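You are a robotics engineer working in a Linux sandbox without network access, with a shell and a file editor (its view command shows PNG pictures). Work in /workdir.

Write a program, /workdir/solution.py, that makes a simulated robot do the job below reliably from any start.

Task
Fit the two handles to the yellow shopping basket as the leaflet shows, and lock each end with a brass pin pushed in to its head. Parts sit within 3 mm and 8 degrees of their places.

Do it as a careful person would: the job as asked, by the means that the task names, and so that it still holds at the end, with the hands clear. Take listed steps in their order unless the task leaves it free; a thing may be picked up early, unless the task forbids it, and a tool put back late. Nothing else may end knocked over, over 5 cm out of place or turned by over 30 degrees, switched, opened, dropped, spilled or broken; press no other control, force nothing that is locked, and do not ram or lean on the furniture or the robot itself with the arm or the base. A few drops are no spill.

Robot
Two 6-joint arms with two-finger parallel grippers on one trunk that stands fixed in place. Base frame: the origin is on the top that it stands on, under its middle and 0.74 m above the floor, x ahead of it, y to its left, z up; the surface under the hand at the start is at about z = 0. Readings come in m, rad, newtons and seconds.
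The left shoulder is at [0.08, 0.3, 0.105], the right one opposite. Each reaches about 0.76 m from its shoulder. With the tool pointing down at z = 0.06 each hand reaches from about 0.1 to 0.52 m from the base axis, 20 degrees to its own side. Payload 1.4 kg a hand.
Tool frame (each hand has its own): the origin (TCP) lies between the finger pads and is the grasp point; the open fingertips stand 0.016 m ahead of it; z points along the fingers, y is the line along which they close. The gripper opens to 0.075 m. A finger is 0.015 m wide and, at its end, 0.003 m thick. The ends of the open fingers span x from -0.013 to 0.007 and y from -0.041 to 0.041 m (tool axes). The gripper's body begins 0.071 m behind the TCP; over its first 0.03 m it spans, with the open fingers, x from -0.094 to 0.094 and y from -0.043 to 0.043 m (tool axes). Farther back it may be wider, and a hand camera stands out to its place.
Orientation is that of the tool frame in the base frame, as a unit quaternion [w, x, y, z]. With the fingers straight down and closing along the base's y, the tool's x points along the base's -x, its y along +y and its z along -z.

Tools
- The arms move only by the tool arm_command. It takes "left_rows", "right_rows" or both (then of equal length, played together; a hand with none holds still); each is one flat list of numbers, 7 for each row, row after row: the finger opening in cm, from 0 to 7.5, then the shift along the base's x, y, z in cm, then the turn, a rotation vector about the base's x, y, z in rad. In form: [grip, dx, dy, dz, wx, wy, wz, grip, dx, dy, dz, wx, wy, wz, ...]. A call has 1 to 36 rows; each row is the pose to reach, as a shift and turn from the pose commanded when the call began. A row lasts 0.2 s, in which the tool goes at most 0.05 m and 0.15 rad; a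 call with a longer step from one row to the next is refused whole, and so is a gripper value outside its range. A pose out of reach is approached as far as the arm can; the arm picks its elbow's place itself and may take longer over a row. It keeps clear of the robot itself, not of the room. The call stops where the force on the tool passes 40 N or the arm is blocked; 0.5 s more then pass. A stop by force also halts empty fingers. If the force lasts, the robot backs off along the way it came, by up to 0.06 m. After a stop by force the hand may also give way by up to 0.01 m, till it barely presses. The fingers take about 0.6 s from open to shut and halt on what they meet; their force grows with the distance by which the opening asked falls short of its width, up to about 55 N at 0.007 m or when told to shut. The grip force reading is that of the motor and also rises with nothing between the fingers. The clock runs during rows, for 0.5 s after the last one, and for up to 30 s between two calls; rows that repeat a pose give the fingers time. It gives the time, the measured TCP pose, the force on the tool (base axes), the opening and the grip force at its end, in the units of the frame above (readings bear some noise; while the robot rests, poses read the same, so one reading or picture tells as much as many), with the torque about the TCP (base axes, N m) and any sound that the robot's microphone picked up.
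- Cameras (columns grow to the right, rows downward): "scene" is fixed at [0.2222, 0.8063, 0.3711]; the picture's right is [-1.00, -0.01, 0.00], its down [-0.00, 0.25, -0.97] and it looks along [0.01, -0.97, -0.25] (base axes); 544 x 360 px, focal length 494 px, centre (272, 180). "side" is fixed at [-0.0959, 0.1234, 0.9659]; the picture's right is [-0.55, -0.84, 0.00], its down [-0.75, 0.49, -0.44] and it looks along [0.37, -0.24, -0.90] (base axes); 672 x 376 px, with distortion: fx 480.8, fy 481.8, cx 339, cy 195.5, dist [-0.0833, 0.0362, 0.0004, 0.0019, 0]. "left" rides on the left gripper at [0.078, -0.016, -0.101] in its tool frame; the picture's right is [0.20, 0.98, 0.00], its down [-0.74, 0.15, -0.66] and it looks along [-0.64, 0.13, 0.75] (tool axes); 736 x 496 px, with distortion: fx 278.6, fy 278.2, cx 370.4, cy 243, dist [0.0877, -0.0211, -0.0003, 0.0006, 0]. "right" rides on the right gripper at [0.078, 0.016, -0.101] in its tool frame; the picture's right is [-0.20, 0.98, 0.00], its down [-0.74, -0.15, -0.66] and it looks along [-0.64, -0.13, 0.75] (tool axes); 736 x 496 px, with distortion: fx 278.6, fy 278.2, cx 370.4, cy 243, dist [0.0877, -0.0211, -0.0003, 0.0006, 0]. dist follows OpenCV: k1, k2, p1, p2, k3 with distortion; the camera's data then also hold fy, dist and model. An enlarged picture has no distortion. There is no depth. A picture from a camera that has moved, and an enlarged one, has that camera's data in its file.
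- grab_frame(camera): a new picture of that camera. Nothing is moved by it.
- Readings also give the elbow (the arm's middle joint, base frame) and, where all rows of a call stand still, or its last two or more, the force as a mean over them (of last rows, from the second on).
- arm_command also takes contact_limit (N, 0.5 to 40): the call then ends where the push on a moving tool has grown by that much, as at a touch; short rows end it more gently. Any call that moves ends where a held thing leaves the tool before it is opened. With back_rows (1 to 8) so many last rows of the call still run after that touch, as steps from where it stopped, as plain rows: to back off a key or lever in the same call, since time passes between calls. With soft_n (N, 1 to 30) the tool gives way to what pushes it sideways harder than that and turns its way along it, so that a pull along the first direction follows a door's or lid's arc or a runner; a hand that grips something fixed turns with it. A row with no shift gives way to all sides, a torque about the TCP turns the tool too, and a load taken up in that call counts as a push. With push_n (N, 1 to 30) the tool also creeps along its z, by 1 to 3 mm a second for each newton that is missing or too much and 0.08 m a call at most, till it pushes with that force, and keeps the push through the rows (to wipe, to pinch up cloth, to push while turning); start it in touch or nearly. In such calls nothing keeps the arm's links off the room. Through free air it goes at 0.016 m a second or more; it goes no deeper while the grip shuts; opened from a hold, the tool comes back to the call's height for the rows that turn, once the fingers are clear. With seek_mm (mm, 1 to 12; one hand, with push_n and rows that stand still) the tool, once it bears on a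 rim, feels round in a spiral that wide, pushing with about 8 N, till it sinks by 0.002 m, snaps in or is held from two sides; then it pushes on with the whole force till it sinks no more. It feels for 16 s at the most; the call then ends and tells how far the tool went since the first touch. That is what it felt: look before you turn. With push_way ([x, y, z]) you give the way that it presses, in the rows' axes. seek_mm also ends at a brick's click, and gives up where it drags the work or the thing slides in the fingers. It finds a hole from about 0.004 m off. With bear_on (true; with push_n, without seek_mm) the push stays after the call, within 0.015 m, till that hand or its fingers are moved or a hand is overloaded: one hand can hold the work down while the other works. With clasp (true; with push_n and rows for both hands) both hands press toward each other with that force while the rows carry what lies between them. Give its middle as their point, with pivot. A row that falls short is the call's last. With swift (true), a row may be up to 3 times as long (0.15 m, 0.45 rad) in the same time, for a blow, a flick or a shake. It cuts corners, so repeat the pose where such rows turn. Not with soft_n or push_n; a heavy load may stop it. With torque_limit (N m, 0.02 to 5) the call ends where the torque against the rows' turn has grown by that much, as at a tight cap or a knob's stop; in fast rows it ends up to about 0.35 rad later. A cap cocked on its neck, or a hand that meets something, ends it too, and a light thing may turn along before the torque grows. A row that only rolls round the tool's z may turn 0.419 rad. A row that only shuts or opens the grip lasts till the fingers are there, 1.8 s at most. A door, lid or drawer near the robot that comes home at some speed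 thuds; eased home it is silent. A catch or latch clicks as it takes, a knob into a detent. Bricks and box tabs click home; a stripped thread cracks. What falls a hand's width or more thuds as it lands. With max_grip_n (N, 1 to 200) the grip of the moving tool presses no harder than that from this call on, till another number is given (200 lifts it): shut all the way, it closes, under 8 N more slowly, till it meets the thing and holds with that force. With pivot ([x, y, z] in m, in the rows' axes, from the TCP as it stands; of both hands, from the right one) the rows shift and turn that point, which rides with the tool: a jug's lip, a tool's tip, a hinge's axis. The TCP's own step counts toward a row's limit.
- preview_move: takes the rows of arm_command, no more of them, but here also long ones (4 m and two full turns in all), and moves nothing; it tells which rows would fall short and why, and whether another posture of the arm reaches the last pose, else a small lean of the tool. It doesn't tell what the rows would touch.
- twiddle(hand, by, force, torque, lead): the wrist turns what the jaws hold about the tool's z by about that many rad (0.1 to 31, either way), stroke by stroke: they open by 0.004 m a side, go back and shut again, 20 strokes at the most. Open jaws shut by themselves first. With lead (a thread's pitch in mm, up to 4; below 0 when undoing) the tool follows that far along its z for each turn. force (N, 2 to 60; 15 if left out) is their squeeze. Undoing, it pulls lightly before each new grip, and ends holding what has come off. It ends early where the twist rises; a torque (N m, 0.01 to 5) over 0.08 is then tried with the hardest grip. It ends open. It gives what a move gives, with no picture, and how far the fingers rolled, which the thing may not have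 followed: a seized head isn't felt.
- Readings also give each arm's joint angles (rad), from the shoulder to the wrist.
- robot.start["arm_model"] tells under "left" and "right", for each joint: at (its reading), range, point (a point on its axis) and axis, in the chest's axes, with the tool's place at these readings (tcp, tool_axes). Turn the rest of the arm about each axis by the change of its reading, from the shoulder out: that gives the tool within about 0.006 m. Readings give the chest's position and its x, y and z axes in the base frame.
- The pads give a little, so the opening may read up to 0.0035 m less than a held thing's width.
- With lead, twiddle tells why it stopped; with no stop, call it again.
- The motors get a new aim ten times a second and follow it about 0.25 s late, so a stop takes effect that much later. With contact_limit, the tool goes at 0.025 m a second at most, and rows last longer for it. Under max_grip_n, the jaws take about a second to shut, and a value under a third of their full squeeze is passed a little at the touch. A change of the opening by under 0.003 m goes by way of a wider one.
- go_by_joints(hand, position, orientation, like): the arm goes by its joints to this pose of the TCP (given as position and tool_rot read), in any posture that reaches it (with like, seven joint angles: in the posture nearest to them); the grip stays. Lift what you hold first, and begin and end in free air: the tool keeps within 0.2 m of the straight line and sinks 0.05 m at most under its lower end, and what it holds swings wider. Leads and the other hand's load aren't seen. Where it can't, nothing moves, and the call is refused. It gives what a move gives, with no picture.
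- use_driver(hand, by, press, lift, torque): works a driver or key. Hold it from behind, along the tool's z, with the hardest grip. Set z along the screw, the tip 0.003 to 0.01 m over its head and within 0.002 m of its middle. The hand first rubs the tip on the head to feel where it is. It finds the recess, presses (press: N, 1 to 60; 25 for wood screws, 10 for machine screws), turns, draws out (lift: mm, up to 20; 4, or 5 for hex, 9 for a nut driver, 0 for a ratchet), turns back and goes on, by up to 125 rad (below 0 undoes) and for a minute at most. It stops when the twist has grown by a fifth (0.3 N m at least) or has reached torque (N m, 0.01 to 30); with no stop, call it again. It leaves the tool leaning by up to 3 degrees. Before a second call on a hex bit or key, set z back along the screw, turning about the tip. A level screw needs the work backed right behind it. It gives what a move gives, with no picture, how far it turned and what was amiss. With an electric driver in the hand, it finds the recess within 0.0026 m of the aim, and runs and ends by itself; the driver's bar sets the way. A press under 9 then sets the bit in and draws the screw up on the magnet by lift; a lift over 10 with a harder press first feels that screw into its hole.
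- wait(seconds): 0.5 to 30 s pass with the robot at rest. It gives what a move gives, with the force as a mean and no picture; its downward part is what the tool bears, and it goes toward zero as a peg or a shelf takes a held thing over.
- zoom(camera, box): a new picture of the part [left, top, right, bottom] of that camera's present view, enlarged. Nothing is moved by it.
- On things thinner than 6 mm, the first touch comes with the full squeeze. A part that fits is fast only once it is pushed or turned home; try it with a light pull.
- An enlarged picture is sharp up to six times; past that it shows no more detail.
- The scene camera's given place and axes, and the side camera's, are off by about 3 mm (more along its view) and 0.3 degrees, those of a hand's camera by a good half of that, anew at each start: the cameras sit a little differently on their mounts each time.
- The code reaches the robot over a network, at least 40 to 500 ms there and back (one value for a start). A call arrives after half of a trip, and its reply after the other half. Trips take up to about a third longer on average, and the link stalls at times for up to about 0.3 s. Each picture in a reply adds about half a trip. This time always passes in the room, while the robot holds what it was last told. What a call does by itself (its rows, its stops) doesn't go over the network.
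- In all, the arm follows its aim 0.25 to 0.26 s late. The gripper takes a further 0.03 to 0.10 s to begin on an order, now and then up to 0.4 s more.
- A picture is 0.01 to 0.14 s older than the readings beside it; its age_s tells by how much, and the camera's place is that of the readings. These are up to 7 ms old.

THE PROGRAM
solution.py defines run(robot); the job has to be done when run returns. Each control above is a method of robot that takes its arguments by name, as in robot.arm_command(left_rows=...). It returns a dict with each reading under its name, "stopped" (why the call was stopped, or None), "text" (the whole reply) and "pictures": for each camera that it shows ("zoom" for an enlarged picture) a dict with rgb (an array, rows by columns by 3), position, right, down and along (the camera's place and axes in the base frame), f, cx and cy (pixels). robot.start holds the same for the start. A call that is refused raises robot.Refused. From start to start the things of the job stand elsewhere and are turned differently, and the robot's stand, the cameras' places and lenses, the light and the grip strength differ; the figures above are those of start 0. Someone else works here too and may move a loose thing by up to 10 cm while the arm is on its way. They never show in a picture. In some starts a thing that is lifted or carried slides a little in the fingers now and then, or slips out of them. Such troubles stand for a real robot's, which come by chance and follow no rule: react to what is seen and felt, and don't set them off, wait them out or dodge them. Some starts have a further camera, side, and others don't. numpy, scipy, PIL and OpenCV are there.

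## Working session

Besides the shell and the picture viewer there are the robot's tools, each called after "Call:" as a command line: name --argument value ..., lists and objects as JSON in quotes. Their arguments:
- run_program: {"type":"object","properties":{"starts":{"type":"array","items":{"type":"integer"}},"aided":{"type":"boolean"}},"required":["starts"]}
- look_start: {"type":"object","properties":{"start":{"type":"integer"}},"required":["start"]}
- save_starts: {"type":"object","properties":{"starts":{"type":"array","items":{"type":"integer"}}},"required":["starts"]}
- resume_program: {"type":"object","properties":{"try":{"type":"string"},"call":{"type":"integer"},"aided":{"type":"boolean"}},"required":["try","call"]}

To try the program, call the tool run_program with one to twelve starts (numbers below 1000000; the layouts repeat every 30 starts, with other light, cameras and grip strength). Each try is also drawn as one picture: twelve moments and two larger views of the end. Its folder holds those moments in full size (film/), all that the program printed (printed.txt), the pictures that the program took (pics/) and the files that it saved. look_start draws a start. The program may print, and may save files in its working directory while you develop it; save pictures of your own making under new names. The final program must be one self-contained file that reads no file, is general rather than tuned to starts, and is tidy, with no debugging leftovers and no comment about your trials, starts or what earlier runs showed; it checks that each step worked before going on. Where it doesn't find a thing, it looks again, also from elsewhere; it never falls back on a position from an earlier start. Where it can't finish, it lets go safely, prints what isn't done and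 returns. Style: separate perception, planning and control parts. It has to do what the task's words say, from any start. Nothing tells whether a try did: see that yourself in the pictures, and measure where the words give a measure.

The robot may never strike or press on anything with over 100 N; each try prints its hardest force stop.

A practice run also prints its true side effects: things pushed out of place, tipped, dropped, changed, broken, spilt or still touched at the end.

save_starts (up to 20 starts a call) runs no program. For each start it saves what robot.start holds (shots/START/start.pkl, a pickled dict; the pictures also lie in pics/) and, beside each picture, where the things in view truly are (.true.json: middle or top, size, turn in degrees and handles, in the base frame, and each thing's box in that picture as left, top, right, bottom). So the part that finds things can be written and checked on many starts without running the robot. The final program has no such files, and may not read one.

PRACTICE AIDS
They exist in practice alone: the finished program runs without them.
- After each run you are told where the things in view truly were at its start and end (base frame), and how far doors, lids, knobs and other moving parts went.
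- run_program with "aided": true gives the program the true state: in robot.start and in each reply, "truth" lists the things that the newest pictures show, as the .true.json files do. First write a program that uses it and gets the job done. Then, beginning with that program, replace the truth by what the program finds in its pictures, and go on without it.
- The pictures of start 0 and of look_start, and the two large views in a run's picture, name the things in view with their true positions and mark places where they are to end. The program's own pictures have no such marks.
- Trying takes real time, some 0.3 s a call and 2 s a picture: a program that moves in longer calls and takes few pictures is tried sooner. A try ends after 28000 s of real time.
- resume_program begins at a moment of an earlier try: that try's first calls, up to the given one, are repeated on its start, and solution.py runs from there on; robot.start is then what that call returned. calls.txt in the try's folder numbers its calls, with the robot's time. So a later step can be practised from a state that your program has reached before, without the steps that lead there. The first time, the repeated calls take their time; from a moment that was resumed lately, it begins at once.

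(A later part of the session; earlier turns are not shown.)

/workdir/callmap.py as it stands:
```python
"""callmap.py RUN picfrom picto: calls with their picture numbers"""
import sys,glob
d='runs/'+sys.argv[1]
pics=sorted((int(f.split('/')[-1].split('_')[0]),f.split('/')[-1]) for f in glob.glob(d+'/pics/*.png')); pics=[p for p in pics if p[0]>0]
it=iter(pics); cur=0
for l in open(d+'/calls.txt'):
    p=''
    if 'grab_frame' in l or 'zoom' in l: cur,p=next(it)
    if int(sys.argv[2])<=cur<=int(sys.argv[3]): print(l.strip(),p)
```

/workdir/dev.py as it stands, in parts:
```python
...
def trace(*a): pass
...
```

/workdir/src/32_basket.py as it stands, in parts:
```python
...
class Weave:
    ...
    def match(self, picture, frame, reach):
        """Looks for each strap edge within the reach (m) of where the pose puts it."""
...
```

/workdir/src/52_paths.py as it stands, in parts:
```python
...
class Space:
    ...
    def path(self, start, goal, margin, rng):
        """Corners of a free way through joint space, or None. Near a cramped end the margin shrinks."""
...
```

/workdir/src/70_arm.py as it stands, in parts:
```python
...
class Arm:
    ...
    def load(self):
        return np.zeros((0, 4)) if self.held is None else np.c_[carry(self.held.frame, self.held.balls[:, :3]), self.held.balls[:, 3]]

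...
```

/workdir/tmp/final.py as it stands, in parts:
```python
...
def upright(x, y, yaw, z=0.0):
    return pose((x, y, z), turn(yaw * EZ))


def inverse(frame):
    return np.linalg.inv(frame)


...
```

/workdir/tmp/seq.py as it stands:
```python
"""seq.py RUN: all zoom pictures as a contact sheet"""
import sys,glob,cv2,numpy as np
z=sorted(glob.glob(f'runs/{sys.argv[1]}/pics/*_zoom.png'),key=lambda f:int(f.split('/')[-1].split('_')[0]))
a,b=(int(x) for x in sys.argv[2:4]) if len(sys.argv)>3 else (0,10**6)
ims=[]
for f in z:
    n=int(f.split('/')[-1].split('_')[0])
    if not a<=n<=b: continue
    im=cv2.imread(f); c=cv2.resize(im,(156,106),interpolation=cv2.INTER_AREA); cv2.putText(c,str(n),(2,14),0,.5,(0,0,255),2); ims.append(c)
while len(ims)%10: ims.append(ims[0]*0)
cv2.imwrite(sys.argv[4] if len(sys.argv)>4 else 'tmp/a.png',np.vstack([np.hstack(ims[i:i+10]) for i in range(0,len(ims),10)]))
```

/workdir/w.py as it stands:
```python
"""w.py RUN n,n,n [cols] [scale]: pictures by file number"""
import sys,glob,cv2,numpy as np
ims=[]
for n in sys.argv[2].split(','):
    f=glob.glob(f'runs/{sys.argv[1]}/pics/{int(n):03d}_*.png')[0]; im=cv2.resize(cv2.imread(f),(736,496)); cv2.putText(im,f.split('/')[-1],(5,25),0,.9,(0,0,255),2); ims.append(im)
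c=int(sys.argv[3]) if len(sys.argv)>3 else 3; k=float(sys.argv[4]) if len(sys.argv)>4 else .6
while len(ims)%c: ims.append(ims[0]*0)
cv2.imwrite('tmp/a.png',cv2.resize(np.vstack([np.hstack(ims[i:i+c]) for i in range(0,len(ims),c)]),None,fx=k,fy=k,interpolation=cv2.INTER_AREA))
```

View /workdir/tmp/s1.png

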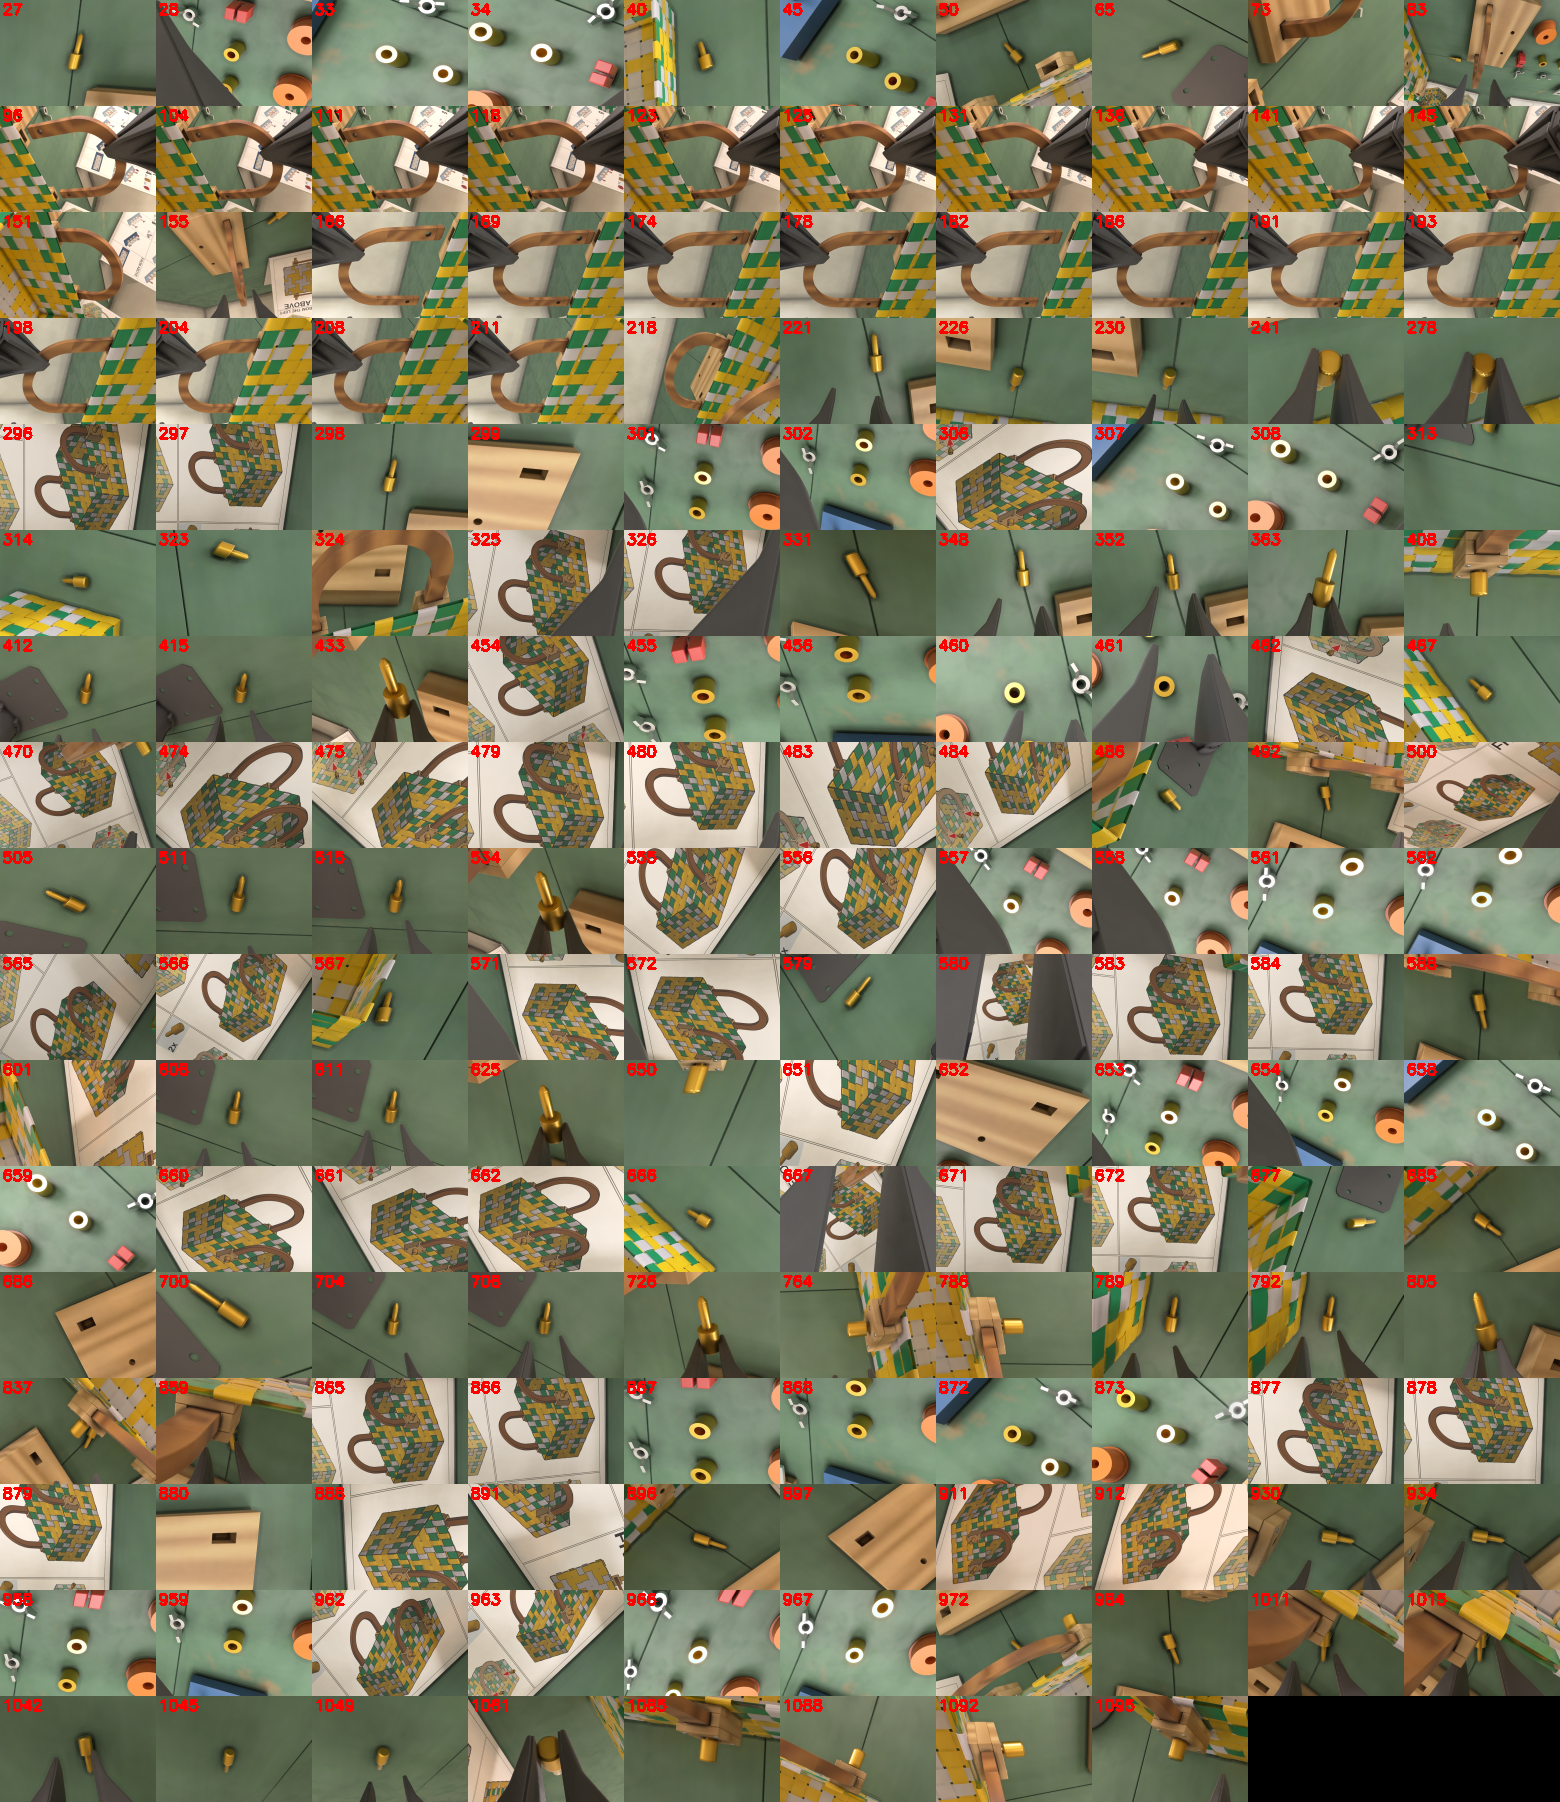

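View /workdir/tmp/s2.png

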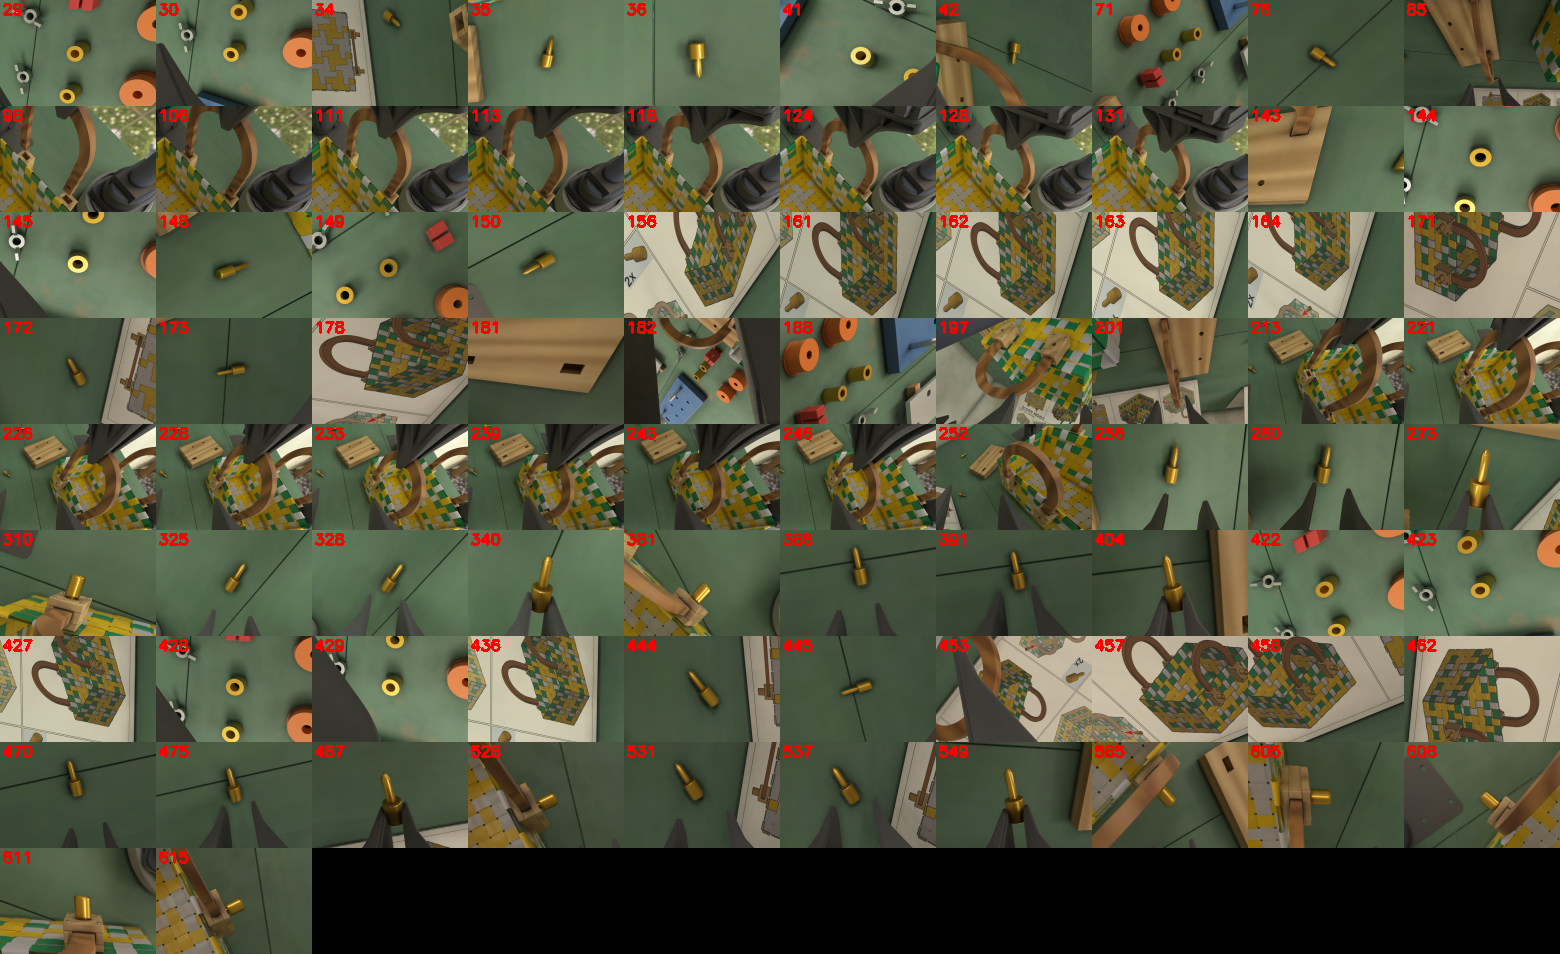

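```bash
cd /workdir && python callmap.py 042_start423 433 452 | tr '\n' ';'; echo; python callmap.py 042_start423 534 553 | tr '\n' ';'; echo; python callmap.py 042_start423 625 648 | tr '\n' ';'; echo; python callmap.py 042_start423 726 745 | tr '\n' ';'; echo; python callmap.py 042_start414 404 421 | tr '\n' ';'; echo;  python callmap.py 042_start414 128 142 | tr '\n' ';'
```

```text
390 524.8 s zoom 433_zoom.png;391 527.9 s arm_command ;392 529.3 s arm_command ;393 529.6 s grab_frame 436_right.png;394 531.3 s arm_command ;395 531.6 s grab_frame 438_right.png;396 532.1 s grab_frame 439_right.png;397 533.7 s arm_command ;398 540.0 s arm_command ;399 541.1 s arm_command ;400 542.1 s arm_command ;401 543.0 s arm_command ;402 544.0 s arm_command ;403 545.0 s arm_command ;404 546.4 s arm_command ;405 547.6 s arm_command ;406 549.5 s arm_command ;407 553.2 s arm_command ;408 556.5 s arm_command ;
486 682.3 s zoom 534_zoom.png;487 684.1 s arm_command ;488 685.5 s arm_command ;489 685.8 s grab_frame 537_right.png;490 687.5 s arm_command ;491 687.8 s grab_frame 539_right.png;492 688.3 s grab_frame 540_right.png;493 689.9 s arm_command ;494 695.9 s arm_command ;495 697.1 s arm_command ;496 698.0 s arm_command ;497 699.0 s arm_command ;498 700.0 s arm_command ;499 700.9 s arm_command ;500 701.9 s arm_command ;501 703.0 s arm_command ;502 705.0 s arm_command ;503 708.6 s arm_command ;504 713.1 s arm_command ;
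574 816.6 s zoom 625_zoom.png;575 818.4 s arm_command ;576 819.4 s arm_command ;577 819.6 s grab_frame 628_right.png;578 821.4 s arm_command ;579 821.6 s grab_frame 630_right.png;580 823.1 s wait ;581 823.3 s grab_frame 632_right.png;582 824.9 s arm_command ;583 830.3 s arm_command ;584 831.3 s arm_command ;585 832.2 s arm_command ;586 833.2 s arm_command ;587 834.1 s arm_command ;588 835.1 s arm_command ;589 836.0 s arm_command ;590 837.0 s arm_command ;591 838.0 s arm_command ;592 838.9 s arm_command ;593 840.1 s arm_command ;594 842.0 s arm_command ;595 845.6 s arm_command ;596 849.6 s arm_command ;
672 966.2 s zoom 726_zoom.png;673 968.0 s arm_command ;674 969.4 s arm_command ;675 969.7 s grab_frame 729_right.png;676 971.2 s arm_command ;677 971.5 s grab_frame 732_right.png;678 972.6 s arm_command ;679 973.6 s arm_command ;680 974.5 s arm_command ;681 974.8 s grab_frame 736_right.png;682 975.9 s arm_command ;683 976.2 s grab_frame 738_right.png;684 977.3 s arm_command ;685 978.3 s arm_command ;686 978.5 s grab_frame 741_right.png;687 979.6 s arm_command ;688 980.6 s arm_command ;689 980.9 s grab_frame 744_right.png;690 982.5 s arm_command ;691 983.5 s arm_command ;
365 466.5 s zoom 404_zoom.png;366 468.0 s arm_command ;367 469.3 s arm_command ;368 475.0 s arm_command ;369 476.0 s arm_command ;370 476.8 s arm_command ;371 477.5 s arm_command ;372 478.3 s arm_command ;373 479.0 s arm_command ;374 479.8 s arm_command ;375 480.5 s arm_command ;376 481.3 s arm_command ;377 482.2 s arm_command ;378 483.8 s arm_command ;379 486.6 s arm_command ;380 489.6 s arm_command ;381 489.6 s grab_frame 421_left.png;
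107 160.4 s zoom 128_zoom.png;108 161.4 s arm_command ;109 161.5 s grab_frame 130_left.png;110 161.6 s zoom 131_zoom.png;111 162.6 s arm_command ;112 164.1 s arm_command ;113 168.1 s arm_command ;114 171.8 s arm_command ;115 171.8 s grab_frame 137_left.png;116 174.4 s grab_frame 138_left.png;117 180.8 s arm_command ;118 184.8 s arm_command ;119 184.8 s grab_frame 142_left.png;
```

```bash
cd /workdir && python w.py 042_start423 438,539,630,732 2 0.8; cp tmp/a.png tmp/s1.png; python w.py 042_start414 137,138,403,421 2 0.8; cp tmp/a.png tmp/s2.png; sed -n 1,58p src/32_basket.py; grep -n "def side_grip" -A22 src/60_grips.py; grep -n "LOCKING_GRIPS" -A3 src/60_grips.py
```

```text
# =============================================================================
# Perception: the basket
# =============================================================================

class Weave:
    """The basket's straps as a model: coloured cells and the edges between them."""

    def __init__(self):
        self.cells, self.normals, runs, self.colours, under = map(np.array, zip(*weave_cells()))
        edges = []
        for cell, normal, run, top, below in zip(self.cells, self.normals, runs, self.colours, under):
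            for side, shift in itertools.product((-1, 1), (-3.5 * MM, 3.5 * MM)):
                outward = side * np.cross(normal, run)
                beyond = cell + PITCH * outward
                on_basket = (np.abs(beyond[:2]) < BASKET_HALF + 3 * MM).all() and 0 < beyond[2] < BASKET_HEIGHT - 3 * MM
                if top != below and on_basket and (cell[2] < 4 * PITCH or outward[2] <= 0):
                    edges.append((cell + STRAP / 2 * outward + shift * run, normal, run, outward, top, below))
        self.points, self.edge_normals, self.tangents, self.outward, inner, outer = map(np.array, zip(*edges))
        self.steps = tint(COLOURS)[outer] - tint(COLOURS)[inner]

    @staticmethod
    def visible(points, normals, eye, slant, sockets=True):
        """Which points of the weave an eye at that place in the basket's frame sees, at that slant or more."""
        sight = eye - points
        facing = np.sum(sight * normals, -1) > slant * length(sight)
        inner = np.sum(points[:, :2] * normals[:, :2], -1) <= 0
        at_rim = points[:, :2] + sight[..., :2] * ((BASKET_HEIGHT - points[:, 2]) / np.maximum(sight[..., 2], 1e-6))[..., None]
        mouth = np.maximum(BASKET_HALF - 3 * MM, np.abs(points[:, :2] * normals[:, :2]))
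        seen = facing & (~inner | (np.abs(at_rim) < mouth).all(-1))
        for low, high in socket_boxes() if sockets else ():
            ends = (np.array([low - MM, high + MM])[:, None] - points) / np.where(sight == 0, 1e-9, sight)
            enter, leave = ends.min(0).max(-1), ends.max(0).min(-1)
            seen &= (enter > leave) | (leave < 0)
        return seen

    def match(self, picture, frame, reach):
        """Looks for each strap edge within the reach (m) of where the pose puts it."""
        eye = carry(inverse(frame), picture.eye)
        pixels, normals, scale = edge_normals(picture, frame, self.points, self.tangents, self.outward)
        use = self.visible(self.points, self.edge_normals, eye, 0.11) & picture.shows(pixels) & (scale * STRAP > 4)
        pixels, normals, scale, steps = pixels[use], normals[use], scale[use], self.steps[use]
        if not use.any():
            return Matches(picture, self.points[use], pixels, normals)
        limits = np.clip(reach * scale, 1.5, 40)
        far = int(np.ceil(limits.max()))
        colours = profiles(picture, pixels, normals, far + 2)
        before, after = sides(tint(colours), 2)
        change = after - before
        strength = np.einsum("nkc,nc->nk", change, steps) / np.sum(steps ** 2, -1)[:, None]
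        offsets = np.abs(np.arange(-far, far + 1)) / limits[:, None]
        fits = (strength * length(steps)[:, None] > 0.9 * length(change)) & (offsets <= 1)
        score = np.where(fits, strength * (1 - 0.3 * offsets ** 2), 0)
        places = pixels + normals * (halfway(colours, score.argmax(1) + 2) - far - 2)[:, None]
        found = (score.max(1) > 0.16) & picture.shows(places)
        return Matches(picture, self.points[use][found], places[found], normals[found],
                       max(0.7, 0.4 * reach * picture.focal[0] / length(eye)), int(use.sum()))

57:def side_grip(tilt, lean=0, reverse=False, skew=0, shank=False, narrow=False):
58-    """Across a lying pin's head or shank; angles in degrees. The camera is behind the pin unless reversed.
59-
60-    A skewed pin turns square to the fingers as they shut. Narrow fingers fit closer to another thing.
61-    """
62-    rotation = pointing_down(tilt, 180 * reverse)
63-    tilt, lean, skew = np.radians([tilt, lean, skew])
64-    ahead = 6 * MM * max(0, np.sin(tilt))
65-    at = pose((17 * MM - ahead * reverse if shank else -3.5 * MM + ahead * (not reverse)) * EX)
66-    width = 2 * (SHANK_RADIUS if shank else HEAD_RADIUS)
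67-    opening = width + 6 * MM if narrow else 0.022 + 0.012 * abs(skew)
68-    tool = pose(rotation=turn(lean * EX)) @ fingertips_at(((opening / 2 + 3 * MM) * abs(np.sin(lean)) - HEAD_RADIUS) * EZ, rotation)
69-    penalty = 0.07 * lean ** 2 + 0.025 * skew ** 2 + 0.003 * abs(tilt) + (5 * shank + 3 * (tilt > 0.7) + 3 * narrow) * MM
70-    return Grip(at @ upright(0, 0, skew) @ tool, at @ tool, opening, width, penalty, up=EZ)
71-
72-
73-def end_grip(tilt, yaw, back):
74-    """From a lying pin's tip to the back of its head, with the fingers set back so far towards the camera."""
75-    tool = fingertips_at(np.array([(PIN_TIP - HEAD_HALF) / 2, -back * np.sign(yaw), -HEAD_RADIUS]), pointing_down(tilt, yaw))
76-    return Grip(tool, tool, 0.042, PIN_TIP + HEAD_HALF, (7 + 0.02 * abs(tilt)) * MM + 0.3 * back)
77-
78-
79-def top_grip(tilt, yaw):
115:LOCKING_GRIPS = [[side_grip(tilt, lean, reverse, skew) for lean in (0, -10, 10) for skew in (0, -20, 20)]
116-                 for tilt, reverse in ((0, True), (-12, True), (13, True), (33, False), (28, False))]
117-PLAIN_GRIPS = [side_grip(tilt, 0, reverse) for tilt in (0, -20, 20, 40) for reverse in BOTH]
118-PIN_GRIPS = [side_grip(tilt, lean, reverse, skew, shank, narrow) for tilt, lean, reverse, skew, shank, narrow
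```

View /workdir/tmp/s1.png

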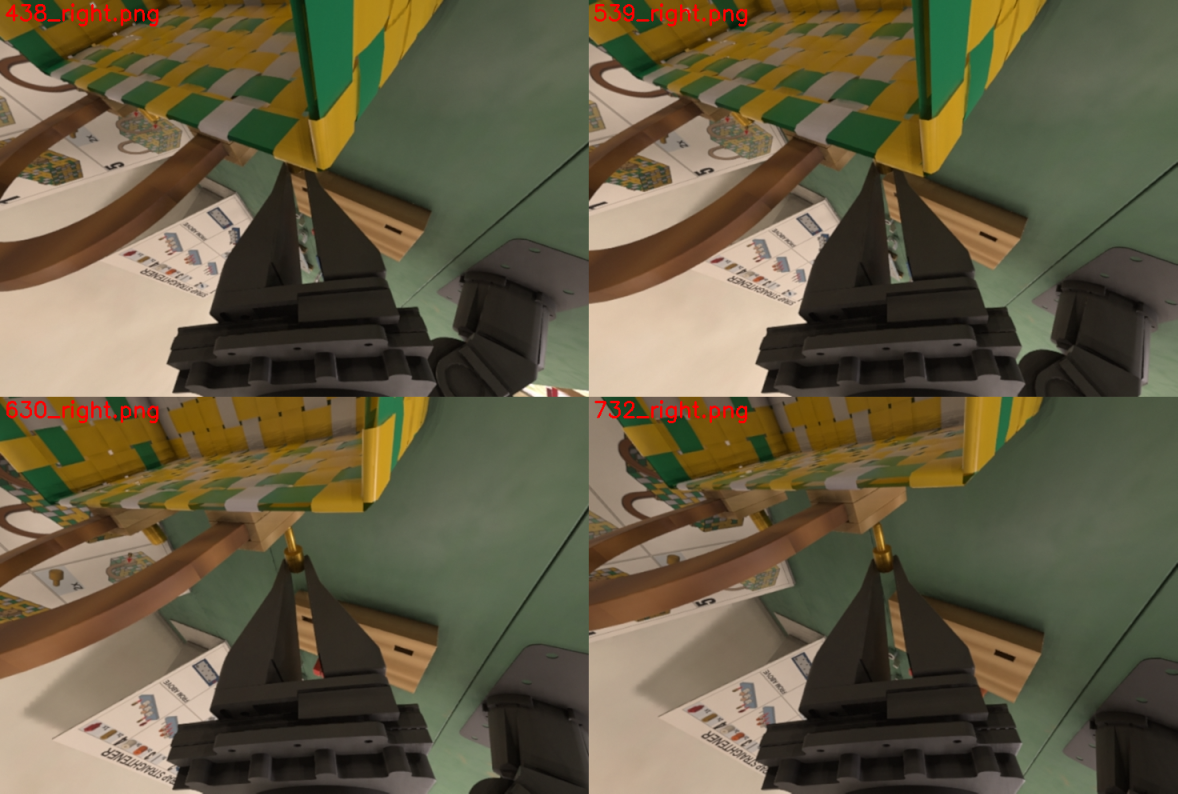

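View /workdir/tmp/s2.png

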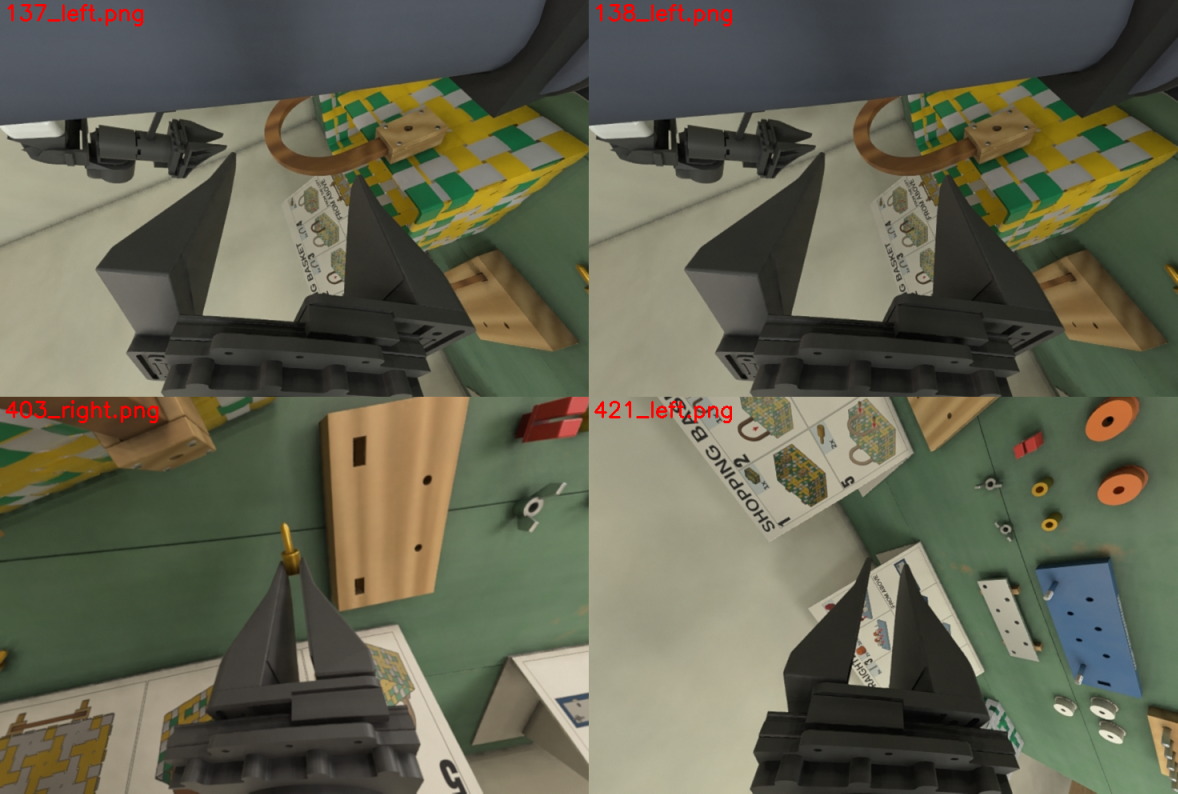

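```bash
cd /workdir; cat simplan.py | head -70; grep -n "^POSTS\|^ROBOT_BOXES\|^BASKET_HALF\|^GUARDED_BODY" -A2 src/*.py; grep -n "def pusher" -A8 src/60_grips.py
```

```text
from scenes import *
def gname(g):
    for i,F in enumerate(LOCKING_GRIPS):
        if g in F: return 'f%d.%d'%(i,F.index(g))
    return 'p%.0f'%(g.penalty*1e3)
def options(P):
    sc=P.scene
    if len(sc.fitted)<2:
        yield 'H',P.next_handle(); yield 'B',P.make_room(); return
    todo=[(f,e) for f in sc.fitted for e in(-1,1) if (f,e) not in sc.pinned]
    todo=[t for t in todo if t[0]==todo[0][0]]
    yield 'P',best_of([P.lock(t) for t in todo])
    for t in todo: yield 's',P.stage(t)
    yield 'B',P.make_room(todo[0])
def simulate(P):
    o=[]
    for _ in range(20):
        sc=P.scene
        if len(sc.fitted)==2 and (len(sc.pinned)==4 or not sc.pins): break
        c=next(((k,p,l) for l,Q in zip(['','!','!!','!!!'],P.ever_bolder()) for k,p in options(Q) if p),None)
        if c is None: o.append('FAIL'); break
        k,p,l=c; t=l+k+'LR'[p.side<0]
        if k=='H': o.append(t+'(%s,%.0f)'%(gname(p.grip),p.room*1e3)); P=P.without(p.thing).given(fitted=sc.fitted+[face_of(sc.basket,p.goal)])
        if k=='P':
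            so=socket_of(sc.basket,p.goal); o.append(t+'(%s,%.0f)'%(gname(p.grip),p.room*1e3)); P=P.without(p.thing).given(pinned=sc.pinned+[so])
            if not P.push(so): o[-1]+='nopush'
        if k=='s': o.append(t+'(%s)'%gname(p.grip)); P=P.given(pins=besides(sc.pins,p.thing)+[p.goal])
        if k=='B': o.append(t+str((mmdeg(p.goal)-mmdeg(sc.basket))[[0,1,5]].round().astype(int).tolist())); P=P.given(basket=p.goal)
    return o
if __name__=='__main__':
    for s in eval(sys.argv[1]):
        t0=time.time(); print(s,*simulate(planner(truthscene(s))),'%.0fs'%(time.time()-t0),flush=True)
src/20_models.py:11:BASKET_HALF = np.array([6 * PITCH, 4 * PITCH])
src/20_models.py-12-BASKET_HEIGHT, WEAVE_FOOT = 110 * MM, 2 * MM
src/20_models.py-13-SOCKET_X, SOCKET_HALF_WIDTH = 50 * MM, 12.25 * MM
--
src/52_paths.py:102:POSTS = [*(capsule(arm_base(side), arm_base(side) + 0.105 * EZ, 0.038) for side in (-1, 1)),
src/52_paths.py-103-         rounded(box_between(np.eye(4), (-0.014, -0.014, -0.02), (0.014, 0.014, 0.025)), 0.034), capsule((0, 0, 0), (0, 0, 0.082), 0.037),
src/52_paths.py-104-         capsule((0, 0, 0.1), (-0.173, 0, 0.55), 0.023)]
src/52_paths.py:105:ROBOT_BOXES = POSTS + [rounded(box_between(pose(arm_base(side)), (-0.021, -0.092, 0), (0.021, 0.092, 0.047)), 0.017) for side in (-1, 1)]
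src/52_paths.py-106-# The same as the robot guards them; then its shoulder and upper arm, by their links' indices.
src/52_paths.py:107:GUARDED_BODY = [*(capsule(arm_base(side) + (0.002, -0.073, 0.042), arm_base(side) + (0.002, 0.073, 0.042), 0.034) for side in (-1, 1)),
src/52_paths.py-108-                capsule((0.009, 0, 0.035), (-0.008, 0, 0.066), 0.039), capsule((0.015, 0, 0.055), (-0.161, 0, 0.553), 0.013)]
src/52_paths.py-109-GUARDED_LINKS = {0: capsule((0.01, 0, 0.107), (0.021, 0, 0.103), 0.043), 1: capsule((0, 0, 0.032), (-0.055, 0, 0.258), 0.04)}
86:def pusher(tilt, reverse):
87-    """Shut fingertips against the back of a pin's head. A camera that leans far over the basket sees little of it."""
88-    tool = pose((-HEAD_HALF, 0, -2.5 * MM), pointing_down(tilt, 180 * reverse)) @ pose(-FINGER_PIECES[0][0 if reverse else 1])
89-    return Grip(tool, tool, 0, 0, 12 * MM * (tilt < -15))
90-
91-
92-def arch_grip(angle, tilt, reverse):
93-    """On the faces of a handle's arch at an angle from its top, with the tool tilted in the handle's plane; in degrees."""
94-    point = ARCH_Z * EZ + turn(np.radians(angle) * EY) @ EZ * (SOCKET_X - MM)
```

```bash
cd /workdir && cat > tmp/q3.py <<'E'
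import sys,re,glob; sys.path.insert(0,"/workdir")
from dev import *
rows=[]
for run in sorted(glob.glob('runs/0[234]*_start*')):
    if not os.path.exists(run+'/dump.pkl') or int(run[5:8])<26: continue
    try: L={e['n']:e for e in pickle.load(open(run+'/dump.pkl','rb'))}
    except Exception: continue
    looks={}
    for line in open(run+'/trace.txt',errors='ignore'):
        m=re.match(r'(\d+) \d+s look (\w+) ([\d.]+) (\d+) chi ([\d.]+) \[(.*)\]',line)
        if m: looks[int(m[1])]=m; continue
        a=re.match(r'(\d+) \d+s (advance|line up)',line)
        if a and int(a[1]) in looks:
            n=int(a[1]); m=looks[n]; est=np.array(m[6].split(),float); e=L.get(n)
            if not e or not e.get('extra'): continue
            tool,mount=e['extra'][m[2]]; B=upright(est[0]/1e3,est[1]/1e3,np.radians(est[5]))
            c=(inverse(B)@tool@mount)[:3,3]; t=(inverse(B)@tool)[:3,3]
            rows.append((c[0]*np.sign(t[0]),abs(c[1])<abs(t[1]),int(m[4]),float(m[3]),run[5:]))
for rev in (True,False):
    for lo in np.arange(-.04,.14,.01):
        r=[x for x in rows if x[1]==rev and lo<=x[0]<lo+.01]
        if r: print(rev,round(lo,2),len(r),np.percentile([x[2] for x in r],[0,10,50]).round(),np.percentile([x[3] for x in r],[10,50]).round(2),len({x[4] for x in r}), sorted({int(x[4].split('start')[1])%30 for x in r}) if lo>.085 else '')
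E
timeout 200 python tmp/q3.py
```

```text
Traceback (most recent call last):
  File "/workdir/tmp/q3.py", line 9, in <module>
    for line in open(run+'/trace.txt',errors='ignore'):
                ~~~~^^^^^^^^^^^^^^^^^^^^^^^^^^^^^^^^^^
FileNotFoundError: [Errno 2] No such file or directory: 'runs/027_start11/trace.txt'
```

```bash
cd /workdir && cmp solution.py old/final_j.py && cmp solution.py runs/042_start438/solution.py && echo "solution.py is the tested build"; grep -n "#" solution.py | grep -v "====" | grep -iE "start|trial|run |debug|todo"; for s in 411 415 418 438; do python tmp/seq.py 042_start$s 0 10000 tmp/q_$s.png; done; python - <<'E'
import cv2,numpy as np
a=[cv2.imread(f'/workdir/tmp/q_{s}.png') for s in (411,415,418)]
cv2.imwrite('/workdir/tmp/s1.png',np.vstack([np.vstack([x,np.full((12,x.shape[1],3),255,np.uint8)]) for x in a]))
E
```

```text
solution.py is the tested build
```

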